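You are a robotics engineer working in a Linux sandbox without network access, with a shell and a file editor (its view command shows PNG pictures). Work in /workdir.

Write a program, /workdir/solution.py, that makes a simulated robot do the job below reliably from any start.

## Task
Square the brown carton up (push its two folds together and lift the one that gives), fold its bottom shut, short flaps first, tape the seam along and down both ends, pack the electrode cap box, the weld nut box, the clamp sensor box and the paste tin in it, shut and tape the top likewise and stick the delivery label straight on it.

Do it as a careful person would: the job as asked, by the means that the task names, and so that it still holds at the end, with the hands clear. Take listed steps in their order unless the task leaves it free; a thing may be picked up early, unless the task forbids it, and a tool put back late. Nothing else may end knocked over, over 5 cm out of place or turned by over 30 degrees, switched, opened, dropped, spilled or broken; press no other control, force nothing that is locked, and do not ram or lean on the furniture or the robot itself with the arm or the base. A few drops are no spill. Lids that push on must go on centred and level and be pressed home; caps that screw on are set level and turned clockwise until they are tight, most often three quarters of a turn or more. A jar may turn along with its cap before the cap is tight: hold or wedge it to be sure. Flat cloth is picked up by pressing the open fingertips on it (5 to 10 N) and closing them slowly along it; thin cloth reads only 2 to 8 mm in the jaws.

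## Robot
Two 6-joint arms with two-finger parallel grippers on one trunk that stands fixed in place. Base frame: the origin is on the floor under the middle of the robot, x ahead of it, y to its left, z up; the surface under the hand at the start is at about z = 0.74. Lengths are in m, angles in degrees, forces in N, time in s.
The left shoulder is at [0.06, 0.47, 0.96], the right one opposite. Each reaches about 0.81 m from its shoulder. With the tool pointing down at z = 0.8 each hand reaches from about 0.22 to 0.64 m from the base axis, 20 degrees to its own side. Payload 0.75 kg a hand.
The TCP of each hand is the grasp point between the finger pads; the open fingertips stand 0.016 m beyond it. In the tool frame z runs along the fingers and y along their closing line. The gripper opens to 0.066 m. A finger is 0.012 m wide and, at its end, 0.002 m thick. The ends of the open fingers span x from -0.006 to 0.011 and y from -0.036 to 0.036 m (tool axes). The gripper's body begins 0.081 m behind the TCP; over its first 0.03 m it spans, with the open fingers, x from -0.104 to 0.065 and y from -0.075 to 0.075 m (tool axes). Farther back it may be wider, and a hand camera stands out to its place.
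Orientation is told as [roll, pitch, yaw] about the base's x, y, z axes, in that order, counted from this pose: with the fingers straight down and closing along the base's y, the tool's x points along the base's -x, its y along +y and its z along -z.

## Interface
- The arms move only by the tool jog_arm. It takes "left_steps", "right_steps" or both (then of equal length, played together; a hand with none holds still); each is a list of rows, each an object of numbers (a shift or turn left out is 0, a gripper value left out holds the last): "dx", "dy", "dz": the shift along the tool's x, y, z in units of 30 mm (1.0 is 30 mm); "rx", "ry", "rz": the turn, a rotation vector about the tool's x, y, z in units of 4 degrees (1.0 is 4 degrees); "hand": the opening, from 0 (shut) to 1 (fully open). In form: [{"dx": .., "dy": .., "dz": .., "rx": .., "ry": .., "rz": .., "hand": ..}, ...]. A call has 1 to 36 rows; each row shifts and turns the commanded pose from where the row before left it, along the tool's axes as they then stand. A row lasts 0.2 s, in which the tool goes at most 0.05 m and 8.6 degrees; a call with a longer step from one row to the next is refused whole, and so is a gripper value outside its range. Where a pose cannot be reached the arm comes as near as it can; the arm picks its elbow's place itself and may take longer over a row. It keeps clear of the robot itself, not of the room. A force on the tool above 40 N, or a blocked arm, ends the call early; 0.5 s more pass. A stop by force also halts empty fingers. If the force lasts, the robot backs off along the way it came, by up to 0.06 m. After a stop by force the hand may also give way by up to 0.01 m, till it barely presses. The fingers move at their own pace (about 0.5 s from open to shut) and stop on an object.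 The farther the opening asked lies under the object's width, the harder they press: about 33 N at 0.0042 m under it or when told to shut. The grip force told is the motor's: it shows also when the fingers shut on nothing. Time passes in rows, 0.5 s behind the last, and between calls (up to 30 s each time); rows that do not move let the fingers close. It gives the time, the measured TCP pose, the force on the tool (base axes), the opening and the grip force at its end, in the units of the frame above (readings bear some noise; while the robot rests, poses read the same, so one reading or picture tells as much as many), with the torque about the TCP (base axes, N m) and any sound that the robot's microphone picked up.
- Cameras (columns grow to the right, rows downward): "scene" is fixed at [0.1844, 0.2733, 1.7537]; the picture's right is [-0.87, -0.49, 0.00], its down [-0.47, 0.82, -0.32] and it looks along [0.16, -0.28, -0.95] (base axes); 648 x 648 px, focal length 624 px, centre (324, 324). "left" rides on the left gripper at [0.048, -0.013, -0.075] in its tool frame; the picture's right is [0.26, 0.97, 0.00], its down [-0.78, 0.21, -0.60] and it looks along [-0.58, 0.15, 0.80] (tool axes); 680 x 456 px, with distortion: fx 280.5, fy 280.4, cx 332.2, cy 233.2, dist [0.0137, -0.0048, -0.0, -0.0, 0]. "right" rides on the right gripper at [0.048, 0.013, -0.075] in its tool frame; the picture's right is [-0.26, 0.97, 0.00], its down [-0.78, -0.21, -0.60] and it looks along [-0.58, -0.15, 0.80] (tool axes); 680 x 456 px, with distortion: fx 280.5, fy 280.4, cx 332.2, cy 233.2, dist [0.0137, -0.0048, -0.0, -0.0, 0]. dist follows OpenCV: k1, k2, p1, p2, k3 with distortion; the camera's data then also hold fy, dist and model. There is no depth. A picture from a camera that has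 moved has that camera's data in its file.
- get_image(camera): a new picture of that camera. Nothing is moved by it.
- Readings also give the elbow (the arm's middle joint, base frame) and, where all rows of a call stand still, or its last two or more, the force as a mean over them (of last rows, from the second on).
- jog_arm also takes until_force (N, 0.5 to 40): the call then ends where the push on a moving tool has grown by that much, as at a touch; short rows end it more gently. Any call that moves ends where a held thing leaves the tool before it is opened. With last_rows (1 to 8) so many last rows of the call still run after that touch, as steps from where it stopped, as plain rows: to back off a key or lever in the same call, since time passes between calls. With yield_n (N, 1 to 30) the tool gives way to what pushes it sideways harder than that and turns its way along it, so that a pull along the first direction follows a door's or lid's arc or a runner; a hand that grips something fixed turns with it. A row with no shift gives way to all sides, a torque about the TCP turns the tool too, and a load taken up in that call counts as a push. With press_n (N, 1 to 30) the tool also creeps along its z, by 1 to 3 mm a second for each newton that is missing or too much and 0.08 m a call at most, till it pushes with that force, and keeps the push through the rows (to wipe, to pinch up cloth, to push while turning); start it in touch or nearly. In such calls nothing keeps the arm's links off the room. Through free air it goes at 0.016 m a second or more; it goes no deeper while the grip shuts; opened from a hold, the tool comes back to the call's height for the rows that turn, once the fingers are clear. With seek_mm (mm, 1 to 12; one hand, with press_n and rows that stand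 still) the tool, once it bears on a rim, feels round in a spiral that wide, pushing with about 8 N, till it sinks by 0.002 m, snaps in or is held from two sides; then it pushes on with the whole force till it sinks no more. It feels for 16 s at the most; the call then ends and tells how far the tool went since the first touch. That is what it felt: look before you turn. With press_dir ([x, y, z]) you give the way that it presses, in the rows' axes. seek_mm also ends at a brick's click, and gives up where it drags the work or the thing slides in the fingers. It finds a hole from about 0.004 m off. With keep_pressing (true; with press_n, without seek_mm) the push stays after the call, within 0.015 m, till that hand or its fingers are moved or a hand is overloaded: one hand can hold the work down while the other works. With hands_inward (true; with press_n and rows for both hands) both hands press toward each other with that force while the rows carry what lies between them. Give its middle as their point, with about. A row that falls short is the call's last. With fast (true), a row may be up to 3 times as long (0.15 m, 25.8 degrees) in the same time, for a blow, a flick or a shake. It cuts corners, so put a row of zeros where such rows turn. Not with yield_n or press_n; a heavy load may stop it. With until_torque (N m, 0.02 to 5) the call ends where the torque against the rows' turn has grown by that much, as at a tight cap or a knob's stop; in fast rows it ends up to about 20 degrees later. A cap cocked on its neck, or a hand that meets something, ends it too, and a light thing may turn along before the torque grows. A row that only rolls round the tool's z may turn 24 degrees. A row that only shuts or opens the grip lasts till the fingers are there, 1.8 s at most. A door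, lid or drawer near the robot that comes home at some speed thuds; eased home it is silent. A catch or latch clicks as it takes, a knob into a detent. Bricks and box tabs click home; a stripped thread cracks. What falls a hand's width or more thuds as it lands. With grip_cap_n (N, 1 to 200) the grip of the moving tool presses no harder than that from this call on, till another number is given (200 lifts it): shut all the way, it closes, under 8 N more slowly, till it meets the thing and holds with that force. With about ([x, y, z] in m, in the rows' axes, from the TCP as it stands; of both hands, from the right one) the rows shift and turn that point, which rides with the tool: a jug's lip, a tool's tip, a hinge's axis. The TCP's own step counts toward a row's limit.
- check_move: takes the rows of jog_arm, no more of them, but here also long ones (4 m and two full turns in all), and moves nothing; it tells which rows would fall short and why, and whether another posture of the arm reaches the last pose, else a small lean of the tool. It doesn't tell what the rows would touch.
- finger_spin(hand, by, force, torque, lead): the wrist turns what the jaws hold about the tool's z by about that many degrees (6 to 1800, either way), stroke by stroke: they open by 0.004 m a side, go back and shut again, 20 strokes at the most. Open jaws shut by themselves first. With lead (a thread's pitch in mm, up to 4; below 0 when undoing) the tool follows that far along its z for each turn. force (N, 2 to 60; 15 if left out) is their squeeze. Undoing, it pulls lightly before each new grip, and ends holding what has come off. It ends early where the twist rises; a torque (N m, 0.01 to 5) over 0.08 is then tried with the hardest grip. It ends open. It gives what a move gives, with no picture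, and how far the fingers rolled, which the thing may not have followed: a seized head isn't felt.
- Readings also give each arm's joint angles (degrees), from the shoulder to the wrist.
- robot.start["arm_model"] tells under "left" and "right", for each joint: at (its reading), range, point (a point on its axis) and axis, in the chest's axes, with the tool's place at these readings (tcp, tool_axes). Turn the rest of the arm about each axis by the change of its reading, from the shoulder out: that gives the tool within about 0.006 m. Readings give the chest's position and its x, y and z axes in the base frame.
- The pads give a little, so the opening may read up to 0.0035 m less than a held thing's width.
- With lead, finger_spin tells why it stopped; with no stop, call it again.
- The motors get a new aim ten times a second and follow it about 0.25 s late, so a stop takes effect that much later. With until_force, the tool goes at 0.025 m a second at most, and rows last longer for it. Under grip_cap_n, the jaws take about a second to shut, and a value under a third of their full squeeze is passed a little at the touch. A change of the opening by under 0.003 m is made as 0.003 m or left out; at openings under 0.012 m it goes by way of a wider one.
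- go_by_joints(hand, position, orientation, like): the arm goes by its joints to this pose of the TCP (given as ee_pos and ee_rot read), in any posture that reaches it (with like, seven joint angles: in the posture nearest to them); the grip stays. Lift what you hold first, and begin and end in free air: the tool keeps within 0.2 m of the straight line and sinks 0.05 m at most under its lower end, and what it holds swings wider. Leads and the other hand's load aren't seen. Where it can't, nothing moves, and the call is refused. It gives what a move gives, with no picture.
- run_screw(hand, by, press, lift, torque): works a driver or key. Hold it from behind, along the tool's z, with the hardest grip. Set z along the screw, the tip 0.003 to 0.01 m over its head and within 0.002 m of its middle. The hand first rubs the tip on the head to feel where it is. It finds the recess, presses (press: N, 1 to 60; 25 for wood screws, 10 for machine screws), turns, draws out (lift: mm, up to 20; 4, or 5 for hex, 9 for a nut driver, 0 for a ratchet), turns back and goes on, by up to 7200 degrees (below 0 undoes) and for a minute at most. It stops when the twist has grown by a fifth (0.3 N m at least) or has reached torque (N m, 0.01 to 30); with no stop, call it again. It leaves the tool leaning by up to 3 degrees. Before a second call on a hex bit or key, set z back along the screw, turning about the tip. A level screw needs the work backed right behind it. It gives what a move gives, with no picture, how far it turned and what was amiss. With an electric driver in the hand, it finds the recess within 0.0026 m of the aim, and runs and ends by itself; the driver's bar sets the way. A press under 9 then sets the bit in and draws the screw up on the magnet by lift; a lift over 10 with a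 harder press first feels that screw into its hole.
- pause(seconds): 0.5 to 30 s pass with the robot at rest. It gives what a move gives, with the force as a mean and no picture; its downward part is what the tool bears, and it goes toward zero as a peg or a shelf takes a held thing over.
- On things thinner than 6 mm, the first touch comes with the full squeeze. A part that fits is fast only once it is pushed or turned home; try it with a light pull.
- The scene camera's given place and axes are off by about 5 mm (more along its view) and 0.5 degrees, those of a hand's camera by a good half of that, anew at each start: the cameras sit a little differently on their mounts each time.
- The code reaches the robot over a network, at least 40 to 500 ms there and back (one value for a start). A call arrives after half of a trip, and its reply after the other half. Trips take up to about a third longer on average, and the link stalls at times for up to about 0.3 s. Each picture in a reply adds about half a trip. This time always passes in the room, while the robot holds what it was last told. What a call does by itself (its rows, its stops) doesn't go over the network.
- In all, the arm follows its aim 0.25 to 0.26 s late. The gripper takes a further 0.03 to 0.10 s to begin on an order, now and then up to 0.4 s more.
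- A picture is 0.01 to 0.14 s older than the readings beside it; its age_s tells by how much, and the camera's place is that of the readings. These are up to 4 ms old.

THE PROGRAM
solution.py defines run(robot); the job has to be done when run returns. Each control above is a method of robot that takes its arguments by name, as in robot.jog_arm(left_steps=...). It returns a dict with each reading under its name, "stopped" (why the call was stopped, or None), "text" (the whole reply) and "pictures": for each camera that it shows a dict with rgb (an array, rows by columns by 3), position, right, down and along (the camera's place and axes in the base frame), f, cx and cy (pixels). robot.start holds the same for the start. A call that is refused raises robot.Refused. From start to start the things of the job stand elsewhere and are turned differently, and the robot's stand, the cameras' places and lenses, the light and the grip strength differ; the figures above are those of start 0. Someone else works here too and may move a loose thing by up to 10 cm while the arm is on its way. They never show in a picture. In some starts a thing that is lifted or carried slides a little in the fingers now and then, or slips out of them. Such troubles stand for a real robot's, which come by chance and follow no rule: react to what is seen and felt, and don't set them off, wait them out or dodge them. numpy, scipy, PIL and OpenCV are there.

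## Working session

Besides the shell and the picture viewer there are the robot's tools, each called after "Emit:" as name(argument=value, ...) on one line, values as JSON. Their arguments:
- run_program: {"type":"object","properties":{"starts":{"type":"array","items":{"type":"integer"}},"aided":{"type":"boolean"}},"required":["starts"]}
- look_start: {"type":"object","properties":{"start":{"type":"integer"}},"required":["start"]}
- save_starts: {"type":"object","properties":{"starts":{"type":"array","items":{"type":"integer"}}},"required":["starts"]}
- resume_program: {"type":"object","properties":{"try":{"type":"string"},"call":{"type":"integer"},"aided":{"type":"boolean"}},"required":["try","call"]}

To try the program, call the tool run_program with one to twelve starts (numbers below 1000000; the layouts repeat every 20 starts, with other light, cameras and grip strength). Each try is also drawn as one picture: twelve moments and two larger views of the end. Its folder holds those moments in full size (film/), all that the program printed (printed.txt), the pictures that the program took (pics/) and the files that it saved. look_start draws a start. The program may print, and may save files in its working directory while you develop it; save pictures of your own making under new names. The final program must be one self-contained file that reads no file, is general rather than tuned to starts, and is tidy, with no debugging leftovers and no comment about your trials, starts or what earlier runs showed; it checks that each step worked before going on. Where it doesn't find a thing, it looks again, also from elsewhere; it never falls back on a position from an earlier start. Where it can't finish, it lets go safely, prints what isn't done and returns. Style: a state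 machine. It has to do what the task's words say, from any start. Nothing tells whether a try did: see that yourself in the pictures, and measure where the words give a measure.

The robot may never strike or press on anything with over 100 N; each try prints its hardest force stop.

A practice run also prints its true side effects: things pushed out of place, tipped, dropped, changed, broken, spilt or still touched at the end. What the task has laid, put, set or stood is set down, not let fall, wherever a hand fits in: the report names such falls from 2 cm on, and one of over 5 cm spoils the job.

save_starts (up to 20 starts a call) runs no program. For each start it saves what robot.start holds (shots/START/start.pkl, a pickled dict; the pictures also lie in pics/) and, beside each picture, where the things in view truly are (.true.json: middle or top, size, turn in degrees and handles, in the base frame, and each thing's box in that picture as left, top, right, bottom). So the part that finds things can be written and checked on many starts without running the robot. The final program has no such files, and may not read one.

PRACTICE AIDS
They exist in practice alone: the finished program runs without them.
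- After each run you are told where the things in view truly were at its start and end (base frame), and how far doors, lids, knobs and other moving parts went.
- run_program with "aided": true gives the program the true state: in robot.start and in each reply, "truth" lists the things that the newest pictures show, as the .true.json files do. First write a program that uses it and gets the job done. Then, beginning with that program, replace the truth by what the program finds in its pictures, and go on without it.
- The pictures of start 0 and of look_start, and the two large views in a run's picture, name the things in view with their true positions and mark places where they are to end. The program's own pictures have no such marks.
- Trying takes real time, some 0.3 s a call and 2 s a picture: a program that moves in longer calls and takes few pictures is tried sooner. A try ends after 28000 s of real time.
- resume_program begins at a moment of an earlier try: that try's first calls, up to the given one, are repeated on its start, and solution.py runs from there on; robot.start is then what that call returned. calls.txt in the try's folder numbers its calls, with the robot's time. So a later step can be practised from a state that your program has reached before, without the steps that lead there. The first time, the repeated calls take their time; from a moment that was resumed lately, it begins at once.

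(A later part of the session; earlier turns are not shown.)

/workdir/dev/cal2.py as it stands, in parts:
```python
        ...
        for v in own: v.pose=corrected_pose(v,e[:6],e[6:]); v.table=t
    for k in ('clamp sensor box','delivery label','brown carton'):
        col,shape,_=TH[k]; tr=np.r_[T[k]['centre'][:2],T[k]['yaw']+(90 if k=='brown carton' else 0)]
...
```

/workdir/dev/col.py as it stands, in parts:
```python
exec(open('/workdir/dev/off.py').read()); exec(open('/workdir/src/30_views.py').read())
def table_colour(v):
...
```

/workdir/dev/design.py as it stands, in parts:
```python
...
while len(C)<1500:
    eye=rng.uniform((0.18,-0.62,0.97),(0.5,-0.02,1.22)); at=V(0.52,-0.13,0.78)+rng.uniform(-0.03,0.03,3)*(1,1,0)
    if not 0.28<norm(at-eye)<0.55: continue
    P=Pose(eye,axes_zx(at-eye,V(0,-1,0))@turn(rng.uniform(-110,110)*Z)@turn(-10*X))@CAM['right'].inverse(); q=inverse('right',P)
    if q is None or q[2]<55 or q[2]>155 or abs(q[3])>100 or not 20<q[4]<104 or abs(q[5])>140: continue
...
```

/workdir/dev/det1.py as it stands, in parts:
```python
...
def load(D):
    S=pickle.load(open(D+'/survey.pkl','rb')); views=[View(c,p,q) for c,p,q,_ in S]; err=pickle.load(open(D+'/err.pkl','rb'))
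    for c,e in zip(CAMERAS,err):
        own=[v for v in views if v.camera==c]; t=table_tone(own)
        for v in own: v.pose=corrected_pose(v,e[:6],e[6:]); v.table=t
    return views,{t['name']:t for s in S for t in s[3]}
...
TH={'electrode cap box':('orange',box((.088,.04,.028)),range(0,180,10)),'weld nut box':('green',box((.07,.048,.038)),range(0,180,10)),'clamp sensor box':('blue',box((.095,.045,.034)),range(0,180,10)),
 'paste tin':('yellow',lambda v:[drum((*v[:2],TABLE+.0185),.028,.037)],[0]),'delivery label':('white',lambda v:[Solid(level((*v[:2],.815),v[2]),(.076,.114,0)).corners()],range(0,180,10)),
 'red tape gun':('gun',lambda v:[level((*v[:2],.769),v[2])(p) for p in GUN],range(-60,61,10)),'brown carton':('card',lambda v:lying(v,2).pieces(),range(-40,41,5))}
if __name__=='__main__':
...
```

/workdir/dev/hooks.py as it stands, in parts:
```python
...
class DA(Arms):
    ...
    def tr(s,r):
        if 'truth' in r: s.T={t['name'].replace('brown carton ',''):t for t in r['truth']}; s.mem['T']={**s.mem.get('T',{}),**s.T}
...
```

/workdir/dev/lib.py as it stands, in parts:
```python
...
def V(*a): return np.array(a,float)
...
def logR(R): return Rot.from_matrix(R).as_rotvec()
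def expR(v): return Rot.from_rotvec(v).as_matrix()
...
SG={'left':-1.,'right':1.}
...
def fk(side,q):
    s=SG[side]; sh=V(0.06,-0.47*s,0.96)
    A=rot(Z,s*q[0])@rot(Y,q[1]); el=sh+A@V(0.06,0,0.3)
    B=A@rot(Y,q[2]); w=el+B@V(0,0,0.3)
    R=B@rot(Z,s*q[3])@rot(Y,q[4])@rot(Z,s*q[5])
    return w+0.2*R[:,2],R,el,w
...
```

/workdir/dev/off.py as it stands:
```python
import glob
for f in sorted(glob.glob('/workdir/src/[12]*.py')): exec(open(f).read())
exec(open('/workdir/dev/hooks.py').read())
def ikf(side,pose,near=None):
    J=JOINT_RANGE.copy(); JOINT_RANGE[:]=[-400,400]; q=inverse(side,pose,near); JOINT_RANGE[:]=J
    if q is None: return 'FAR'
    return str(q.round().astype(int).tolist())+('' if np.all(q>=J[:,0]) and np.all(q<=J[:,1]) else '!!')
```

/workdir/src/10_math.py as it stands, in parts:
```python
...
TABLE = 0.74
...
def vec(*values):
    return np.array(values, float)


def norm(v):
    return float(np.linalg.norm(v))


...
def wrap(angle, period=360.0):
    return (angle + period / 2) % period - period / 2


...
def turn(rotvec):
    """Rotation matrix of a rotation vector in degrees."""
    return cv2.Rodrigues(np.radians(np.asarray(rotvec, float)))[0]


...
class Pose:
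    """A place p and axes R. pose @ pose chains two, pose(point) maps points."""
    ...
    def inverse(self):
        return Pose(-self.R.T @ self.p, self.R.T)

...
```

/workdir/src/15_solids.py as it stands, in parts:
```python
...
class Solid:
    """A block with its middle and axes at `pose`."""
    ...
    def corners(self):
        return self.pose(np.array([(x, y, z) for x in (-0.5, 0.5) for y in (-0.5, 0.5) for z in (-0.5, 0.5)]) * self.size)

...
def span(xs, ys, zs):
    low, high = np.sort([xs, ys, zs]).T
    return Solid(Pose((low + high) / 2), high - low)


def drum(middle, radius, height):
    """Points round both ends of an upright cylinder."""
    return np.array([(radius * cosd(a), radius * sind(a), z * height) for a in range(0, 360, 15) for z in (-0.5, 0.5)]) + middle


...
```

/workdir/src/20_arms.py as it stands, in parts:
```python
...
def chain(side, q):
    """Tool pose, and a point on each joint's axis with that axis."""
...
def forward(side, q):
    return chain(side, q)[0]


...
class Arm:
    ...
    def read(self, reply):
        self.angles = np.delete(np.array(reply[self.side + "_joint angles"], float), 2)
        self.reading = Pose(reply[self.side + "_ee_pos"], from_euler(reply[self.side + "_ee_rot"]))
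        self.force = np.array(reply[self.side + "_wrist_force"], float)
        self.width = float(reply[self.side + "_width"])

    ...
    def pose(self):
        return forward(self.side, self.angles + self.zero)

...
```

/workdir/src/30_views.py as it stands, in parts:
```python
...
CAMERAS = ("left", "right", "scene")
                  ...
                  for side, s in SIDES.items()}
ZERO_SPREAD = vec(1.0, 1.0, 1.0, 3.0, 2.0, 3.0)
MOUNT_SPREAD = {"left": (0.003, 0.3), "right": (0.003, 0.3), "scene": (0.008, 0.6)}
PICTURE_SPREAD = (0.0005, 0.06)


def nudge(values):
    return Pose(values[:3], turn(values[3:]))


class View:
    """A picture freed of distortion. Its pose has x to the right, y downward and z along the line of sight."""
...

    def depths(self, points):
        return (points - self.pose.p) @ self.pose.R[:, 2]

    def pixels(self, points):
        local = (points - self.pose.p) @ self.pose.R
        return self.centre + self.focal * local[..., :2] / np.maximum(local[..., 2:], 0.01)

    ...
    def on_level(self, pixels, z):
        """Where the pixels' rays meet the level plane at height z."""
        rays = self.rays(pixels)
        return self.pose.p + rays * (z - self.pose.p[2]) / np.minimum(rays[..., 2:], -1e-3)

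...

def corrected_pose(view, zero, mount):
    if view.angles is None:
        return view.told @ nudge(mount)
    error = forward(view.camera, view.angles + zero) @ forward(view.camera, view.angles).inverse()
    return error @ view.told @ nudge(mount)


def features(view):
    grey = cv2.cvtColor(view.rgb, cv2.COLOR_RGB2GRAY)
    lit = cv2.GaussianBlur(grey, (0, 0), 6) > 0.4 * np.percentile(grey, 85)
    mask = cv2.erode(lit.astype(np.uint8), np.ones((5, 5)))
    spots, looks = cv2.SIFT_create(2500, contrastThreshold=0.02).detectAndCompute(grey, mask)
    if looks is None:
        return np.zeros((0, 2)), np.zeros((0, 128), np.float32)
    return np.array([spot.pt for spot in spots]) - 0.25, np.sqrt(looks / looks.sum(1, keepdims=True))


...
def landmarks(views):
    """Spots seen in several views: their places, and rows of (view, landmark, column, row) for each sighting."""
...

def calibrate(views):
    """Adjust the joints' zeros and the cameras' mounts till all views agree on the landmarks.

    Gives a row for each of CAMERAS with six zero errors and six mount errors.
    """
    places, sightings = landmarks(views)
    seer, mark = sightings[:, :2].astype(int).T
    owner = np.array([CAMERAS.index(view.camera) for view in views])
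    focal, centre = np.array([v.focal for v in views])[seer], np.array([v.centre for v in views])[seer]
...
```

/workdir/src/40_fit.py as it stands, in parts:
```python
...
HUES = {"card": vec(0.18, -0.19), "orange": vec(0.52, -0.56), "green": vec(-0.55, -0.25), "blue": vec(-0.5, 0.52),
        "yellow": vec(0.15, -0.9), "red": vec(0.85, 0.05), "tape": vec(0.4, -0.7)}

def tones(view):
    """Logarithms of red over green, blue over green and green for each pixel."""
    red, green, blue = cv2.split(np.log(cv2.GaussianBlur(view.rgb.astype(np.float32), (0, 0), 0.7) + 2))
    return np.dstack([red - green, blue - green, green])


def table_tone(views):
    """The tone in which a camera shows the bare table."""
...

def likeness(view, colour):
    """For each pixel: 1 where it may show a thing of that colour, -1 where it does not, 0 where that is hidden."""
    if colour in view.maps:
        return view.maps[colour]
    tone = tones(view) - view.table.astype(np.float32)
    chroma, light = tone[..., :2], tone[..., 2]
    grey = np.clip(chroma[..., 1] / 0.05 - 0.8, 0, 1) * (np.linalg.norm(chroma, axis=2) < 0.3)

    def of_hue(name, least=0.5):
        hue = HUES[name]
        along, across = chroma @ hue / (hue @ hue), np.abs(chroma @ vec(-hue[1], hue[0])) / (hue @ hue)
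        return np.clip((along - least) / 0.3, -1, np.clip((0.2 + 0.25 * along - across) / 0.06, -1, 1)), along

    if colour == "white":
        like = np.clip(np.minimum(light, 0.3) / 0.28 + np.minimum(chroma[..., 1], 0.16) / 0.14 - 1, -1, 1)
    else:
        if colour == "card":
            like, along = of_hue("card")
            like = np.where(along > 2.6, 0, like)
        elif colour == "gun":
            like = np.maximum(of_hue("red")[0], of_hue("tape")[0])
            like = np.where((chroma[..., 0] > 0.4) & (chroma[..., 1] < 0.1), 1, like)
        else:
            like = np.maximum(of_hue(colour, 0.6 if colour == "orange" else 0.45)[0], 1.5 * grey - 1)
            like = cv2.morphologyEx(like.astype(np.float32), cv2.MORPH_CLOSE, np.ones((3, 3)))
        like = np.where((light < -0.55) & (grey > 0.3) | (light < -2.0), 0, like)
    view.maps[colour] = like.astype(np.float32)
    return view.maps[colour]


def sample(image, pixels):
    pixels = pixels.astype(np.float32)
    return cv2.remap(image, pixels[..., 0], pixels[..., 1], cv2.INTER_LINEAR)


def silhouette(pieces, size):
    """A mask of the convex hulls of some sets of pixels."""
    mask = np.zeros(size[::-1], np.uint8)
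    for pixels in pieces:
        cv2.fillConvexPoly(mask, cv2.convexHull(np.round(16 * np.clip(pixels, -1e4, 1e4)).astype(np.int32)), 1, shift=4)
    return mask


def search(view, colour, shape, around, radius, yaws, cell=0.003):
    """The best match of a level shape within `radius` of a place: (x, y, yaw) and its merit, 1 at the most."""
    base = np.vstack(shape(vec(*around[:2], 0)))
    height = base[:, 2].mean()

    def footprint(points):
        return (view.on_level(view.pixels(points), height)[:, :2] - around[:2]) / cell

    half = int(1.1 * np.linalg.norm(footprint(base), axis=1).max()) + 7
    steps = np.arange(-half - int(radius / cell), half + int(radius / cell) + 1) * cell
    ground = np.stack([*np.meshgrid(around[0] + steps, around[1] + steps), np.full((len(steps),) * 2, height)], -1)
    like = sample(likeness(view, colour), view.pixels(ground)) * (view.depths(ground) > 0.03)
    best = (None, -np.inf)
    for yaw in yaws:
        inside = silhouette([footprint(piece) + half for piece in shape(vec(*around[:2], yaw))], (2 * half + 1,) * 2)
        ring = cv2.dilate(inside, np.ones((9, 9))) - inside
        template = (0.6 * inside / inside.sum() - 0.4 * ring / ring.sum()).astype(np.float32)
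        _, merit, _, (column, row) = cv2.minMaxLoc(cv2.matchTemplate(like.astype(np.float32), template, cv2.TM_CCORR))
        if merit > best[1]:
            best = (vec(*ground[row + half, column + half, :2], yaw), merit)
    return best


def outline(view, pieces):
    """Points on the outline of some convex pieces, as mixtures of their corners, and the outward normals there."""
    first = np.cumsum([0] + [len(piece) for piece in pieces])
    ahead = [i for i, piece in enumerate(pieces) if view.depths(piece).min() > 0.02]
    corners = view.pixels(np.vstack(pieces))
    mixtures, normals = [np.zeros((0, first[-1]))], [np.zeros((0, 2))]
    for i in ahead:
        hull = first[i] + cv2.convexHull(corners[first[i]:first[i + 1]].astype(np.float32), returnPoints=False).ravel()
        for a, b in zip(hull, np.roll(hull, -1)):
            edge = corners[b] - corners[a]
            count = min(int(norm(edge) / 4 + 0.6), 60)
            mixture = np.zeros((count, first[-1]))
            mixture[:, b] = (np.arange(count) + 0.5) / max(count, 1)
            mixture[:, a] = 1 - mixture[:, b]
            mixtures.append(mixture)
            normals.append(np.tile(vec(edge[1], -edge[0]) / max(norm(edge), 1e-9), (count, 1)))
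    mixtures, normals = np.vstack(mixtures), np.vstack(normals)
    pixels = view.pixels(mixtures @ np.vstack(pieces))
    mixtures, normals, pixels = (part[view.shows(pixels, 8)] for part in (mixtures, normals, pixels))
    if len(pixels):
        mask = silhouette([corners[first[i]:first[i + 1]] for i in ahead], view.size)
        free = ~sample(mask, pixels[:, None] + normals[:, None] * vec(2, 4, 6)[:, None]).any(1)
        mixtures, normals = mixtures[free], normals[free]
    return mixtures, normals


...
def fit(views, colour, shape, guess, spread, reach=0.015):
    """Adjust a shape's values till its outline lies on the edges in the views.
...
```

```bash
cd /workdir/dev; cat > fit3.py <<'EOF'
from lib import *
import sys
from scipy.optimize import least_squares
def grav(a,q):
    def U(q):
        p,R,e,w=fk(a,q); return 9.81*(0.8*(e[2]+.96)/2*1+0.9*(e[2]+w[2])/2+0.75*(w+R@V(-0.015,0,0.095))[2])
    return np.array([(U(q+np.eye(6)[k]*.01)-U(q))/np.radians(.01) for k in range(6)])
for D in sys.argv[1:]:
  F,cp,cR,cp0,cR0,good,P,rd=pickle.load(open(D+'/sfm.out','rb'))
  I=[(a,i) for a in SG for i,f in enumerate(F) if '/'+a in f and good[i]>70]
  Q={i:np.delete(rd[i][a+'_joint angles'],2) for a,i in I}
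  G={i:grav(a,Q[i]) for a,i in I}
  sig=np.r_[[99]*7,np.tile(np.r_[1,1,1,3,2,3,3,3,3,.3,.3,.3,[.5]*6,5,5,5,.5,.5,.5],2)]
  for mode in ('off','off+grav','off+grav+base'):
    def res(x,out=False):
        r=[]
        for a,i in I:
            y=x[7:31] if a=='left' else x[31:]
            q=Q[i]; dq=y[:6].copy()
            if 'grav' in mode: dq+=y[12:18]*G[i]
            p0,Ra=fk(a,q)[:2];p1,Rb=fk(a,q+dq)[:2]
            if 'base' in mode:
                sh=V(.06,.47 if a=='left' else -.47,.96); B=expR(np.radians(y[21:24])); p1=sh+B@(p1-sh)+y[18:21]/1000; Rb=B@Rb
            c=Ra.T@(cp0[i]-p0)+y[6:9]/1000; C=expR(np.radians(y[9:12]))@Ra.T@cR0[i]
            Rg=expR(np.radians(x[3:6])); o=V(.4,-.1,.9)
            r.append(np.r_[1000*(p1+Rb@c-(o+(1+x[6]/100)*Rg@(cp[i]-o)+x[:3]/1000)),np.degrees(logR(Rb@C@(Rg@cR[i]).T))*8])
        r=np.array(r)
        return r if out else np.r_[r.ravel()/0.4,x/sig]
    s=least_squares(res,np.zeros(55),loss='soft_l1'); x=s.x; r=res(x,True)
    print(D[-6:],mode,'cost %.0f'%s.cost,'gauge',x[:7].round(1))
    for a,y in(('left',x[7:31]),('right',x[31:])):
        print('  ',a[0],y[:6].round(1),'grav',y[12:18].round(2),'base',y[18:].round(1))
EOF
python3 fit3.py ../runs/006_start7 ../runs/006_start5
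```

```text
start7 off cost 112 gauge [-2.1 -1.7 -2.6 -0.1  0.7  0.1  0.6]
   l [-0.3  0.   0.1  0.7  0.7 -0.2] grav [ 0.  0.  0. -0. -0. -0.] base [-0.  0. -0.  0.  0. -0.]
   r [-0.9 -0.1  0.2  3.   0.4 -3.6] grav [0. 0. 0. 0. 0. 0.] base [0. 0. 0. 0. 0. 0.]
start7 off+grav cost 99 gauge [-1.6 -1.8 -1.9 -0.2  0.6  0.   0.6]
   l [-0.3  0.   0.1  0.6  0.8 -0.2] grav [-0.   -0.    0.01  0.3   0.09  0.13] base [ 0.  0.  0. -0.  0.  0.]
   r [-0.9 -0.1  0.3  2.9  0.4 -3.6] grav [-0.   -0.    0.03  0.23  0.07  0.14] base [0. 0. 0. 0. 0. 0.]
start7 off+grav+base cost 84 gauge [-1.5 -1.9 -4.  -0.1  0.8  0.1  0.9]
   l [-0.2  0.3  0.   0.6  0.7 -0.1] grav [ 0.   -0.01  0.02  0.08  0.   -0.01] base [-0.5  1.1  0.1 -0.2 -0.1  0.1]
   r [-0.7  0.1  0.2  2.9  0.4 -3.6] grav [ 0.   -0.    0.02  0.04  0.06  0.23] base [ 0.5 -1.1 -0.1  0.1  0.  -0.2]
start5 off cost 200 gauge [-2.3 -1.6  3.8 -0.1  0.4  0.1  1.5]
   l [-1.3 -0.7  0.   5.1  0.1 -1.2] grav [-0. -0. -0. -0. -0. -0.] base [ 0.  0. -0.  0. -0.  0.]
   r [-0.4 -0.5  0.1  0.4  1.5 -1.8] grav [0. 0. 0. 0. 0. 0.] base [0. 0. 0. 0. 0. 0.]
start5 off+grav cost 162 gauge [-1.6 -1.2  4.9 -0.1  0.2  0.1  1.6]
   l [-1.4 -0.8  0.6  5.1  0.1 -1.3] grav [ 0.   -0.01  0.16  0.16  0.09 -0.31] base [-0.  0. -0.  0.  0.  0.]
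   r [-0.4 -0.4  0.2  0.4  1.5 -1.9] grav [0.   0.01 0.06 0.53 0.22 0.01] base [0. 0. 0. 0. 0. 0.]
start5 off+grav+base cost 100 gauge [-1.4 -3.5  1.7 -0.2  0.5 -0.1  2.1]
   l [-1.  -0.4  0.   5.   0.  -1.3] grav [ 0.   -0.01  0.09  0.02  0.06 -0.23] base [ 0.5  2.3  0.5 -0.2  0.2  0.2]
   r [-0.5 -0.   0.1  0.4  1.5 -1.8] grav [-0.   -0.    0.04  0.04  0.06  0.02] base [-0.5 -2.3 -0.5  0.1 -0.2 -0.1]
```

```bash
cd /workdir; cat > dev/det2.py <<'EOF'
exec(open('/workdir/dev/det1.py').read().split("if __name__")[0])
rows=[]
for s,vi in ((7,14),(12,14),(17,10),(5,9)):
    views,T=load('runs/058_start%d'%s); v=views[vi]; row=[]
    for k in ('electrode cap box','weld nut box','paste tin'):
        c=np.array(T[k]['centre']); px=v.pixels(c); h=.06*v.focal[0]/v.depths(c); z=110/h; M=np.array([[z,0,110-z*px[0]],[0,z,110-z*px[1]]])
        row.append(cv2.warpAffine(v.rgb,M,(220,220),flags=cv2.INTER_CUBIC)); row.append(np.dstack([(cv2.warpAffine(likeness(v,TH[k][0]),M,(220,220),flags=0)*127+128).astype(np.uint8)]*3))
        t=tones(v)-v.table; x,y=px.round().astype(int); r=int(h*.9); t=t[max(y-r,0):y+r,max(x-r,0):x+r].reshape(-1,3); hue=HUES[TH[k][0]]
        if len(t): al=t[:,:2]@hue/(hue@hue); print(s,k,np.percentile(al,[80,90,95,99]).round(2),np.median(t[al>np.percentile(al,92)],0).round(2))
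    rows.append(np.hstack(row))
cv2.imwrite('v/a.png',np.vstack(rows)[:,:,::-1])
EOF
python3 dev/det2.py
```

```text
7 electrode cap box [0.09 0.36 0.5  0.65] [ 0.35 -0.23 -0.36]
7 weld nut box [0.11 0.43 0.72 1.05] [-0.44 -0.21 -0.61]
7 paste tin [0.02 0.12 0.71 1.17] [ 0.15 -0.79 -0.69]
12 electrode cap box [0.15 0.46 0.63 1.3 ] [ 0.4  -0.32 -0.38]
12 weld nut box [0.14 0.54 0.86 1.12] [-0.49 -0.28 -0.71]
12 paste tin [0.02 0.09 0.56 0.97] [ 0.13 -0.62 -0.69]
17 electrode cap box [0.34 0.46 0.65 0.82] [ 0.37 -0.39 -0.43]
17 weld nut box [0.03 0.17 0.74 1.12] [-0.47 -0.27 -0.31]
17 paste tin [0.04 0.34 1.   1.29] [ 0.16 -0.99 -0.51]
5 electrode cap box [0.07 0.75 1.05 1.26] [ 0.54 -0.63 -0.68]
5 weld nut box [0.12 0.74 1.02 1.22] [-0.57 -0.27 -0.57]
5 paste tin [0.02 0.05 0.16 0.66] [ 0.06 -0.19 -0.39]
```

View /workdir/v/a.png

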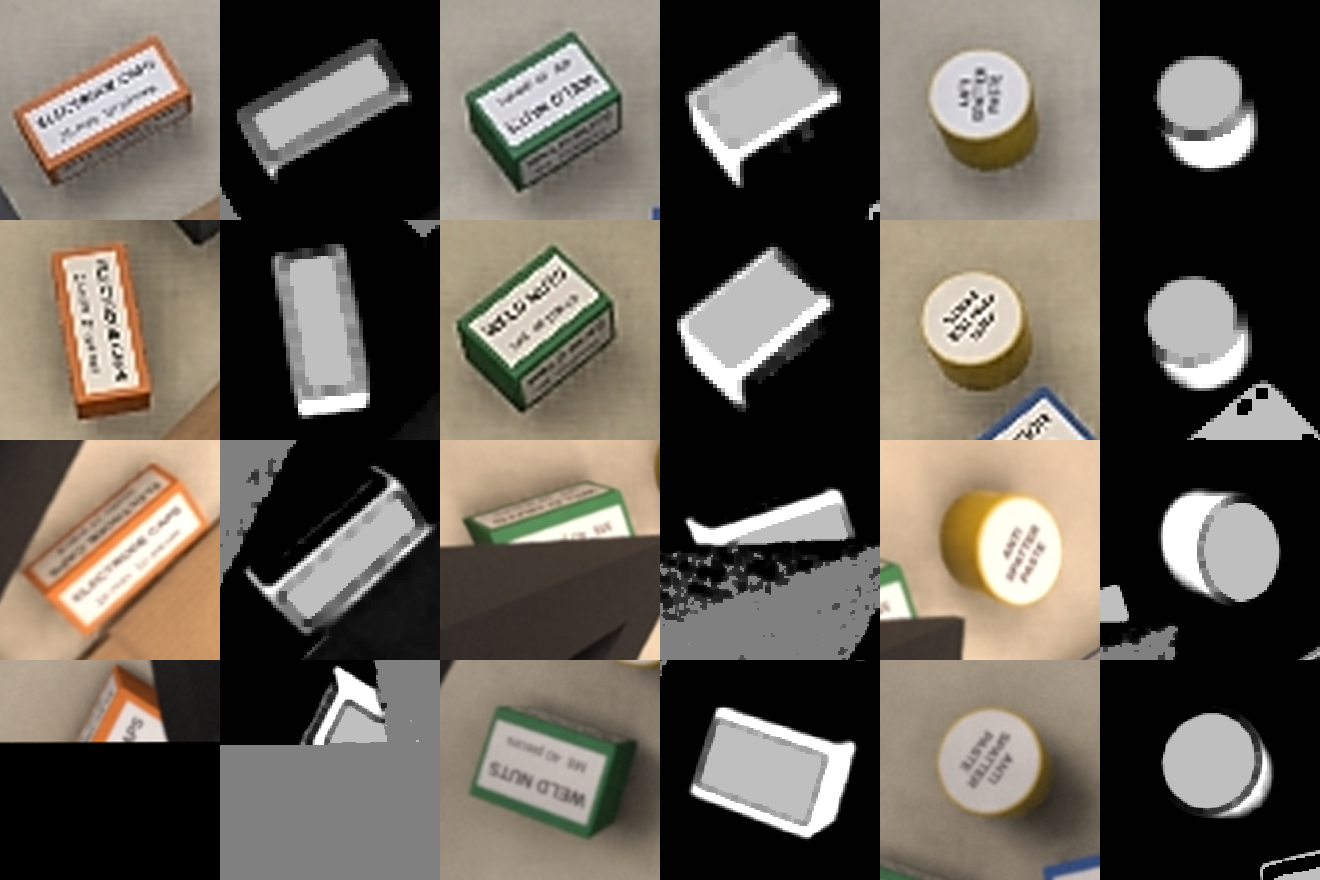

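```bash
cd /workdir; sed -i 's/at=V(0.52,-0.13,0.78)/at=V(0.55,-0.07,0.78)/; s/@turn(-10\*X))@CAM/@turn(-19*X))@CAM/; s/(0.18,-0.62,0.97),(0.5,-0.02,1.22)/(0.18,-0.52,0.97),(0.5,-0.02,1.22)/' dev/design.py; python3 dev/design.py | head -8
python3 - <<'EOF'
s=open('/workdir/src/30_views.py').read()
a=s.index('def calibrate(views):')
s=s[:a]+'''def adjust(views, places, sightings, pinned=()):
    """Fit the arms' errors and the cameras' mounts so that all views agree on the landmarks.

    The heights of the `pinned` landmarks are known. Sets the views' poses; gives a row of errors for each
    of CAMERAS, the landmarks' places and, for each view, how many of its sightings agree.
    """
    seer, mark = sightings[:, :2].astype(int).T
    owner = np.array([CAMERAS.index(view.camera) for view in views])
    focal, centre = np.array([v.focal for v in views])[seer], np.array([v.centre for v in views])[seer]
    loose = np.full(places.shape, 0.3)
    loose[list(pinned), 2] = 0.002
    spread = np.concatenate([*(ARM_SPREAD + MOUNT_SPREAD[camera] for camera in CAMERAS), WOBBLE * len(views), loose.ravel()])
    state = np.zeros(len(spread))
    errors = state[:45].reshape(-1, 15)
    wobble = state[45:-places.size].reshape(-1, 6)
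    drift = state[-places.size:].reshape(-1, 3)
    columns = np.hstack([15 * owner[seer, None] + np.arange(15), 45 + 6 * seer[:, None] + np.arange(6),
                         45 + wobble.size + 3 * mark[:, None] + np.arange(3)])
    for tolerance in np.geomspace(20, 0.6, 18):
        effects = np.zeros((len(views), 6, 21))
        for view, own, shaken, effect in zip(views, errors[owner], wobble, effects):
            view.correct(own + np.r_[np.zeros(9), shaken])
            effect[:, 9:] = np.tile(np.kron(np.diag([1, np.pi / 180]), view.pose.R), 2)
            if view.angles is not None:
                _, points, axes = chain(view.camera, view.angles + own[:6])
                effect[:, :6] = np.radians(np.hstack([np.cross(axes, view.pose.p - points), axes]).T)
                effect[:3, 6:9] = np.eye(3)
        axes = np.array([view.pose.R.T for view in views])[seer]
        offset = (places + drift)[mark] - np.array([view.pose.p for view in views])[seer]
        local = np.einsum("nij,nj->ni", axes, offset)
        depth = np.maximum(local[:, 2:], 0.05)
        miss = centre + focal * local[:, :2] / depth - sightings[:, 2:]
        by_place = (axes[:, :2] - (local[:, :2] / depth)[:, :, None] * axes[:, 2:]) * (focal / depth)[:, :, None]
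        by_pose = np.concatenate([-by_place, np.cross(by_place, offset[:, None])], 2)
        weight = 2 / np.sqrt(1 + (miss ** 2).sum(1) / tolerance ** 2)
        slopes = np.concatenate([by_pose @ effects[seer], by_place], 2) * weight[:, None, None]
        system = sparse.csr_matrix((slopes.ravel(), np.repeat(columns, 2, 0).ravel(), np.arange(0, slopes.size + 1, 24)),
                                   shape=(miss.size, len(state)))
        state -= spsolve((system.T @ system + sparse.diags(spread ** -2)).tocsc(),
                         system.T @ (miss * weight[:, None]).ravel() + state / spread ** 2)
    agreeing = np.linalg.norm(miss, axis=1) < 1
    sure = np.bincount(mark, agreeing) >= np.maximum(np.bincount(mark) - 1, 3)
    return errors, np.where(sure[:, None], places + drift, np.nan), np.bincount(seer, agreeing)
'''
s=s.replace('''ZERO_SPREAD = vec(1.0, 1.0, 1.0, 3.0, 2.0, 3.0)
MOUNT_SPREAD = {"left": (0.003, 0.3), "right": (0.003, 0.3), "scene": (0.008, 0.6)}
PICTURE_SPREAD = (0.0005, 0.06)


def nudge(values):
    return Pose(values[:3], turn(values[3:]))
''','''ARM_SPREAD = [1.0, 0.6, 0.6, 3.0, 2.0, 3.0] + [0.003] * 3
MOUNT_SPREAD = {camera: [0.007] * 3 + [0.6] * 3 if camera == "scene" else [0.003] * 3 + [0.3] * 3 for camera in CAMERAS}
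WOBBLE = [0.0005] * 3 + [0.06] * 3
''')
a=s.index('def corrected_pose'); b=s.index('def features')
s=s[:a]+s[b:]
s=s.replace('''    def depths(self, points):''','''    def correct(self, errors):
        """Allow for six joint zeros, the shift of the shoulder, and the shift and turn of the camera on its mount."""
        self.pose = self.told @ Pose(errors[9:12], turn(errors[12:]))
        if self.angles is not None:
            read, true = forward(self.camera, self.angles), forward(self.camera, self.angles + errors[:6])
            self.pose = true @ read.inverse() @ self.pose + errors[6:9]

    def depths(self, points):''')
open('/workdir/src/30_views.py','w').write(s)

s=open('/workdir/src/40_fit.py').read()
a=s.index('HUES ='); b=s.index('def tones')
s=s[:a]+'''HUES = {"card": vec(0.18, -0.19), "orange": vec(0.42, -0.36), "green": vec(-0.4, -0.16), "blue": vec(-0.35, 0.38),
        "yellow": vec(0.1, -0.55), "red": vec(0.85, 0.05), "tape": vec(0.4, -0.7)}


'''+s[b:]
a=s.index('def likeness'); b=s.index('def sample')
s=s[:a]+'''def likeness(view, colour):
    """For each pixel: 1 where it has that colour, -1 where it has not, 0 where a dark part of the robot may hide it."""
    if colour not in view.maps:
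        tone = tones(view) - view.table
        chroma, light = tone[..., :2], tone[..., 2]
        dark = (light < -0.6) & (chroma[..., 1] > -0.07) & (np.abs(chroma[..., 0]) < 0.2) | (light < -2.0)
        if colour == "white":
            table = np.exp(view.table[2] + vec(view.table[0], 0, view.table[1]))
            level = (view.rgb / table).astype(np.float32)
            like = np.clip(5 * (np.minimum(level[..., 2], 1.15 * level[..., 0]) - 1.15), -5, 1.5)
        elif colour == "gun":
            like = np.maximum(likeness(view, "red"), likeness(view, "tape"))
            like[(chroma[..., 0] > 0.4) & (chroma[..., 1] < 0.1)] = 1
        else:
            hue = HUES[colour]
            along, across = chroma @ hue / (hue @ hue), np.abs(chroma @ vec(-hue[1], hue[0])) / (hue @ hue)
            least = 0.7 if colour == "orange" else 0.5
            like = np.clip((along - least) / 0.25, -1, np.clip((0.2 + 0.25 * along - across) / 0.06, -1, 1))
            like[dark | (along > 2.6) & (colour == "card")] = 0
        view.maps[colour] = like.astype(np.float32)
    return view.maps[colour]


'''+s[b:]
a=s.index('def search'); b=s.index('def outline')
s=s[:a]+'''def search(view, colour, shape, around, radius, yaws, border=None, cell=0.0025):
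    """The best match of a level shape within `radius` of a place: (x, y, yaw) and its merit, 1 at the most.

    The shape has `colour` inside, and round it another one or, if given, that of `border`.
    """
    base = np.vstack(shape(vec(*around[:2], 0)))
    height = base[:, 2].mean()

    def footprint(points):
        return (view.on_level(view.pixels(points), height)[:, :2] - around[:2]) / cell

    half = int(1.1 * np.linalg.norm(footprint(base), axis=1).max()) + 7
    steps = np.arange(-half - int(radius / cell), half + int(radius / cell) + 1) * cell
    ground = np.stack([*np.meshgrid(around[0] + steps, around[1] + steps), np.full((len(steps),) * 2, height)], -1)
    pixels = np.where(view.depths(ground)[..., None] > 0.03, view.pixels(ground), -9)
    within = sample(likeness(view, colour), pixels)
    if colour == "white":
        within = np.clip(cv2.morphologyEx(within, cv2.MORPH_CLOSE, np.ones((3, 3))), -1, 1)
    beside = -within if border is None else sample(likeness(view, border), pixels)
    best = (None, -np.inf)
    for yaw in yaws:
        inside = silhouette([footprint(piece) + half for piece in shape(vec(*around[:2], yaw))], (2 * half + 1,) * 2)
        ring = cv2.dilate(inside, np.ones((9, 9) if border is None else (5, 5))) - inside
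        merits = sum(cv2.matchTemplate(image, (part / (2 * part.sum())).astype(np.float32), cv2.TM_CCORR)
                     for image, part in ((within, inside), (beside, ring)))
        _, merit, _, (column, row) = cv2.minMaxLoc(merits)
        if merit > best[1]:
            best = (vec(*ground[row + half, column + half, :2], yaw), merit)
    return best


'''+s[b:]
open('/workdir/src/40_fit.py','w').write(s)
EOF
cat > dev/vis.py <<'EOF'
exec(open('/workdir/dev/off.py').read())
for f in ('30_views','40_fit'): exec(open('/workdir/src/%s.py'%f).read())
import sys,time,os
def load(D):
    S=pickle.load(open(D+'/survey.pkl','rb')); views=[View(c,p,q) for c,p,q,_ in S]
    if not os.path.exists(D+'/marks.pkl'): pickle.dump(landmarks(views),open(D+'/marks.pkl','wb'))
    places,sight=pickle.load(open(D+'/marks.pkl','rb')); err,P,n=adjust(views,places,sight)
    for c in CAMERAS:
        own=[v for v in views if v.camera==c]; t=table_tone(own)
        for v in own: v.table=t
    return views,{t['name']:t for s in S for t in s[3]},err,P,places,sight
def draw(v,pieces,im,col=(0,255,0)):
    m,n=outline(v,pieces)
    for p in v.pixels(m@np.vstack(pieces)): cv2.circle(im,tuple((p*16).round().astype(int)),8,col,-1,cv2.LINE_AA,4)
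EOF
cat > dev/det3.py <<'EOF'
exec(open('/workdir/dev/vis.py').read())
TH={'electrode cap box':('orange',(.088,.04,.028)),'weld nut box':('green',(.07,.048,.038)),'clamp sensor box':('blue',(.095,.045,.034)),'paste tin':('yellow',(.056,.056,.037))}
for s in (7,5,12,17):
    views,T,err,P,_,_=load('runs/058_start%d'%s); sc=views[-1]
    for k,(col,size) in TH.items():
        tin=k=='paste tin'
        def top(v): return [drum((*v[:2],TABLE+size[2]+v[5]),v[3]/2,0)[::2] if tin else Solid(level((*v[:2],TABLE+size[2]+v[5]),v[2]),(v[3],v[4],0)).corners()]
        d=(.052,.052) if tin else (size[0]-.012,size[1]-.01)
        sh=lambda v:top(np.r_[v,d,0]); yaws=[0] if tin else range(0,180,10)
        g,m=search(sc,'white',sh,V(.42,.1),.45,yaws,col); tr=np.r_[T[k]['centre'][:2],T[k]['yaw']]
        r,a,n=fit([sc]+views[7:14],'white',top,np.r_[g,d,0],(.01,.01,8,.005,.005,.005),0.005)
        r2,a2,n2=fit([sc],'white',sh,g,(.01,.01,8),0.005)
        print(s,k[:5],'m%.2f'%m,((g-tr)[:2]*1000).round(),'fit',((r-np.r_[tr,0,0,0])[[0,1,3,4,5]]*1000).round(1),round(wrap(r[2]-tr[2],180),1),'a%.2f'%a,'S',((r2-tr)[:2]*1000).round(1),round(wrap(r2[2]-tr[2],180),1),'a%.2f'%a2)
    k='red tape gun'; tr=np.r_[T[k]['handles'][0][:2],T[k]['yaw']]
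    def gun(v): return [level((*v[:2],.769),v[2])(p) for p in (span((-v[3],0.06),(-v[4],v[4]),(-v[5],v[5])).corners(),drum((v[6],v[7],v[10]),v[8],v[9]))]
    r,a,n=fit([sc]+views[:7],'gun',gun,np.r_[tr,.06,.011,.016,.127,.028,.054,.05,0],(.004,.004,.4,*[.005]*8),0.008); print('gun',(r-np.r_[tr,[0]*8]).round(4),a)
    k='brown carton'; tr=np.r_[T[k]['centre'][:2],T[k]['yaw']+90]
    L=P[~np.isnan(P[:,0])]; loc=level((*tr[:2],0),tr[2]).inverse()(L); m=(abs(loc[:,0])<.05)&(abs(loc[:,1]+.17)<.11); print('print z',np.percentile(L[m,2],[20,50,80]),m.sum())
    k='delivery label'; loc=level(T[k]['centre'],T[k]['yaw']).inverse()(L); m=(abs(loc[:,0])<.038)&(abs(loc[:,1])<.057); print('label z',np.percentile(L[m,2],[20,50,80]),m.sum())
    k='leaflet'; loc=level((*T[k]['centre'][:2],0),T[k]['yaw']+90).inverse()(L); m=(abs(loc[:,0])<.1)&(abs(loc[:,1])<.21)&(loc[:,2]>.76)&(loc[:,2]<1.01); print('leaflet',np.polyfit(loc[m,2]-TABLE,loc[m,0],1),m.sum(),loc[m,1].min(),loc[m,1].max())
EOF
python3 dev/det3.py
```

```text
7 0.7611276796134063
[73, 31, 92, -69, 67, -109] [ 0.32 -0.02  1.  ] [ 0.41 -0.35 -0.84]
[44, 22, 81, -11, 56, -91] [ 0.47 -0.17  1.04] [-0.03  0.61 -0.79]
[-36, 7, 134, 63, 90, -38] [ 0.28 -0.5   1.01] [ 0.66  0.54 -0.52]
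[66, -30, 118, -33, 70, -22] [ 0.21 -0.32  1.15] [ 0.55  0.68 -0.49]
[-23, 12, 101, 63, 96, 27] [ 0.42 -0.49  1.12] [ 0.26  0.5  -0.82]
[56, 26, 78, -25, 60, 126] [ 0.37 -0.02  1.02] [ 0.52 -0.55 -0.65]
[-27, -15, 150, 82, 60, 138] [ 0.34 -0.51  0.99] [ 0.11  0.96 -0.26]
7 elect m0.29 [-5.  0.] fit [-5.   0.8 79.1 29.7 -0. ] -0.0 a0.55 S [-4.1  0.7] -0.0 a1.00
7 weld  m0.41 [-6.  1.] fit [-5.6  1.6 64.  34.9 -0.5] -0.3 a0.88 S [-8.4  0.7] -1.4 a0.86
7 clamp m0.50 [-5. -1.] fit [-5.9 -0.5 86.4 33.6  1.6] 1.0 a0.85 S [-5.3 -0.5] -1.1 a1.00
7 paste m0.18 [-6.  1.] fit [-6.1  1.7 52.9 52.   1.5] -58.0 a0.61 S [-5.3  1. ] -58.0 a1.00
gun [-0.0009 -0.0013  0.0654  0.0614  0.0095  0.0157  0.1266  0.0288  0.0536  0.0468  0.0043] 0.8219653629387754
print z [0.7555 0.7555 0.7557] 8
label z [0.8153 0.816  0.8169] 9
leaflet [ 0.5802 -0.1043] 147 -0.13804901295892363 0.18558443343052045
5 elect m0.54 [ 0. -2.] fit [ 0.9 -1.7 80.1 29.5 -0.9] -0.4 a0.63 S [-1.7 -2. ] -0.4 a0.97
5 weld  m0.51 [ 2. -3.] fit [ 2.5 -2.4 63.7 35.1  0.3] -0.2 a0.93 S [ 2.8 -0.1] 0.1 a0.81
5 clamp m0.56 [-1. -3.] fit [ 1.7 -2.7 86.1 33.1 -0.6] -0.7 a0.93 S [ 0.5 -2.6] -0.7 a1.00
5 paste m0.20 [ 2. -5.] fit [ 2.  -3.1 52.8 52.   0.8] 9.0 a0.97 S [ 1.4 -3.2] 9.0 a1.00
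gun [-0.0005 -0.0017 -0.128   0.0611  0.0098  0.0149  0.1268  0.0258  0.0532  0.0468  0.0002] 0.8206190152097603
print z [0.753  0.7535 0.7539] 14
label z [0.8161 0.8164 0.8167] 39
leaflet [ 0.5765 -0.1011] 182 -0.12914277900400944 0.1977719367619928
12 elect m0.36 [-4.  1.] fit [-4.8  4.3 79.9 29.7  1.9] -0.3 a0.83 S [-3.7  1.2] -0.6 a1.00
12 weld  m0.42 [-5.  4.] fit [-3.7  6.4 63.6 35.5  1.6] -0.4 a0.97 S [-5.4  3.9] -2.7 a0.90
12 clamp m0.55 [-3.  3.] fit [-5.7  4.  84.6 33.   1.1] 1.7 a0.74 S [-2.5  3.3] 1.2 a1.00
12 paste m0.22 [-3.  3.] fit [-6.1  5.6 53.  52.   2.2] -4.0 a0.90 S [-3.   3.3] -4.0 a1.00
gun [0.0073 0.0012 0.1679 0.0653 0.01   0.0144 0.1213 0.026  0.052  0.0477 0.0005] 0.9509378998072232
print z [0.7522 0.7523 0.7527] 4
label z [0.8146 0.8148 0.8151] 12
leaflet [ 0.5657 -0.1008] 159 -0.17264690957239126 0.20882517482948124
17 elect m0.38 [ 2. -1.] fit [ 3.3  0.2 79.2 29.4  1.8] -0.4 a0.75 S [3.  0.4] 0.0 a1.00
17 weld  m0.50 [ 3. -2.] fit [ 3.6  0.1 63.  34.8  0.8] 0.0 a0.53 S [1.4 0.4] -2.6 a0.89
17 clamp m0.61 [3. 1.] fit [ 3.6  0.7 86.1 32.9  1.5] 0.4 a0.97 S [3.6 0.7] -0.8 a1.00
17 paste m0.26 [5. 0.] fit [ 4.2  0.7 53.2 52.   1.4] -35.0 a0.70 S [5.  0.4] -35.0 a1.00
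gun [ 0.005   0.0036 -0.0497  0.06    0.0105  0.0124  0.1276  0.0258  0.0532  0.0478  0.0036] 0.6430294012732537
print z [0.7542 0.7546 0.7548] 16
label z [0.8176 0.8182 0.819 ] 9
leaflet [ 0.5655 -0.0966] 162 -0.1776360796325014 0.19722108023833718
```

```bash
cd /workdir; sed -n '/^def run/,$p' runs/022_start7/solution.py; cut -c1-200 runs/022_start7/printed.txt | head -50
```

```text
def run(robot):
    d=D3(robot,7,12)
    d.pic('scene'); d.st('start')
    d.go(left=(d.cmd['left'][0]+V(0,-0.06,0),None),right=(d.cmd['right'][0]+V(0,-0.058,0),None),v=0.008); d.st('shift')
    T=d.truth; x=0.328; yB=T['brown carton']['centre'][1]-0.12
    p,R=d.cmd['right']; C=np.array(T['back wall']['pivot']); C[0]=p[0]; off=R.T@(C+V(0,-0.002,0.002)-p); print(off,C,yB)
    def R_(a,lean,dz):
        c=V(x,yB-0.17*np.cos(np.radians(a)),0.7435+0.17*np.sin(np.radians(a)))
        return pt(c+V(0,-0.002,0.002-dz/1000),rpy(-lean,0,0),off)
    d.go(right=R_(93,30,0),w=5); d.st('lean')
    d.go(right=R_(96,30,4),n=2); d.st('press')
    d.go(left=(d.cmd['left'][0]+V(0,0.03,0.003),None),v=0.01); d.st('left off')
    d.go(left=[(d.cmd['left'][0]+V(0,0.01,0.05),None),(V(0.3,0.1,0.9),rpy(-30,0,0))],v=0.02); d.st('left away')
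    for a in (105,115,125,135,145):
        d.go(right=R_(a,30,4),v=0.008); d.st(a)
    d.pics('a','sl')
    for a in (135,120,105,90):
        d.go(right=R_(a,30,0),v=0.008); d.st(a)
    d.go(right=(d.cmd['right'][0]+V(0,-0.03,0.03),None),v=0.008); d.st('free')
    d.go(right=(d.cmd['right'][0]+V(0,-0.1,0.03),None)); d.pics('b','sl'); d.st('free')
start t27 L[334,-24,752] F[7,-6,-4] R[328,-286,918] F[-5,-8,2] C[0.341,-0.157,0.742] -92.0 0  Lw:89
shift t30 L[329,-82,756] F[-8,13,5] R[328,-339,916] F[8,4,4] C[0.338,-0.215,0.744] -91.0 1  Lw:92
[0.     0.005  0.0013] [ 0.325 -0.332  0.913] -0.33499999999999996
lean t32 L[329,-83,756] F[-6,12,4] R[327,-337,920] F[-8,-9,0] C[0.338,-0.216,0.744] -91.0 1  Lw:93
press t33 L[335,-80,756] F[-4,13,4] R[330,-332,919] F[-10,-11,11] C[0.342,-0.216,0.744] -92.0 1  Lw:94
left off t35 L[321,-59,752] F[7,-11,-7] R[330,-326,919] F[-6,-5,9] C[0.342,-0.216,0.742] -92.0 0  Lw:95
left away t38 L[301,98,896] F[7,-8,-4] R[330,-326,919] F[-3,-4,6] C[0.342,-0.216,0.742] -92.0 0  Lw:95
105 t40 L[300,99,896] F[7,-9,-5] R[331,-298,914] F[-4,-6,6] C[0.342,-0.216,0.742] -92.0 0  Lw:105
115 t41 L[300,99,896] F[6,-8,-4] R[330,-271,901] F[-5,-7,3] C[0.342,-0.216,0.742] -91.0 0  Lw:115
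125 t43 L[300,99,896] F[5,-6,-6] R[330,-246,886] F[-6,-9,1] C[0.342,-0.215,0.742] -91.0 0  Lw:126
135 t45 L[300,99,896] F[5,-7,-4] R[330,-225,867] F[-8,-10,3] C[0.342,-0.215,0.742] -91.0 0  Lw:135
STOPPED stopped in row 4 (right hand): the force on the tool passed its limit at 40 N (the readings are from after the stop); the commanded pose is now the measured one
145 t46 L[300,99,896] F[0,-1,1] R[340,-212,869] F[2,2,3] C[0.352,-0.199,0.742] -91.0 0  Lw:134
135 t49 L[299,99,896] F[0,0,1] R[328,-221,863] F[8,11,-3] CNone None None  Lw:134
120 t51 L[299,99,896] F[-1,-1,1] R[326,-253,890] F[8,10,-3] CNone None None  Lw:120
105 t53 L[299,99,896] F[0,-1,1] R[325,-294,908] F[7,10,-2] CNone None None  Lw:104
90 t55 L[299,99,896] F[0,-1,0] R[325,-338,915] F[9,8,-2] CNone None None  Lw:89
free t57 L[299,99,896] F[0,-1,0] R[326,-367,944] F[8,7,-2] CNone None None  Lw:88
free t58 L[299,99,896] F[0,0,1] R[325,-468,975] F[9,4,1] C[0.352,-0.199,0.742] -91.0 0  Lw:88
```

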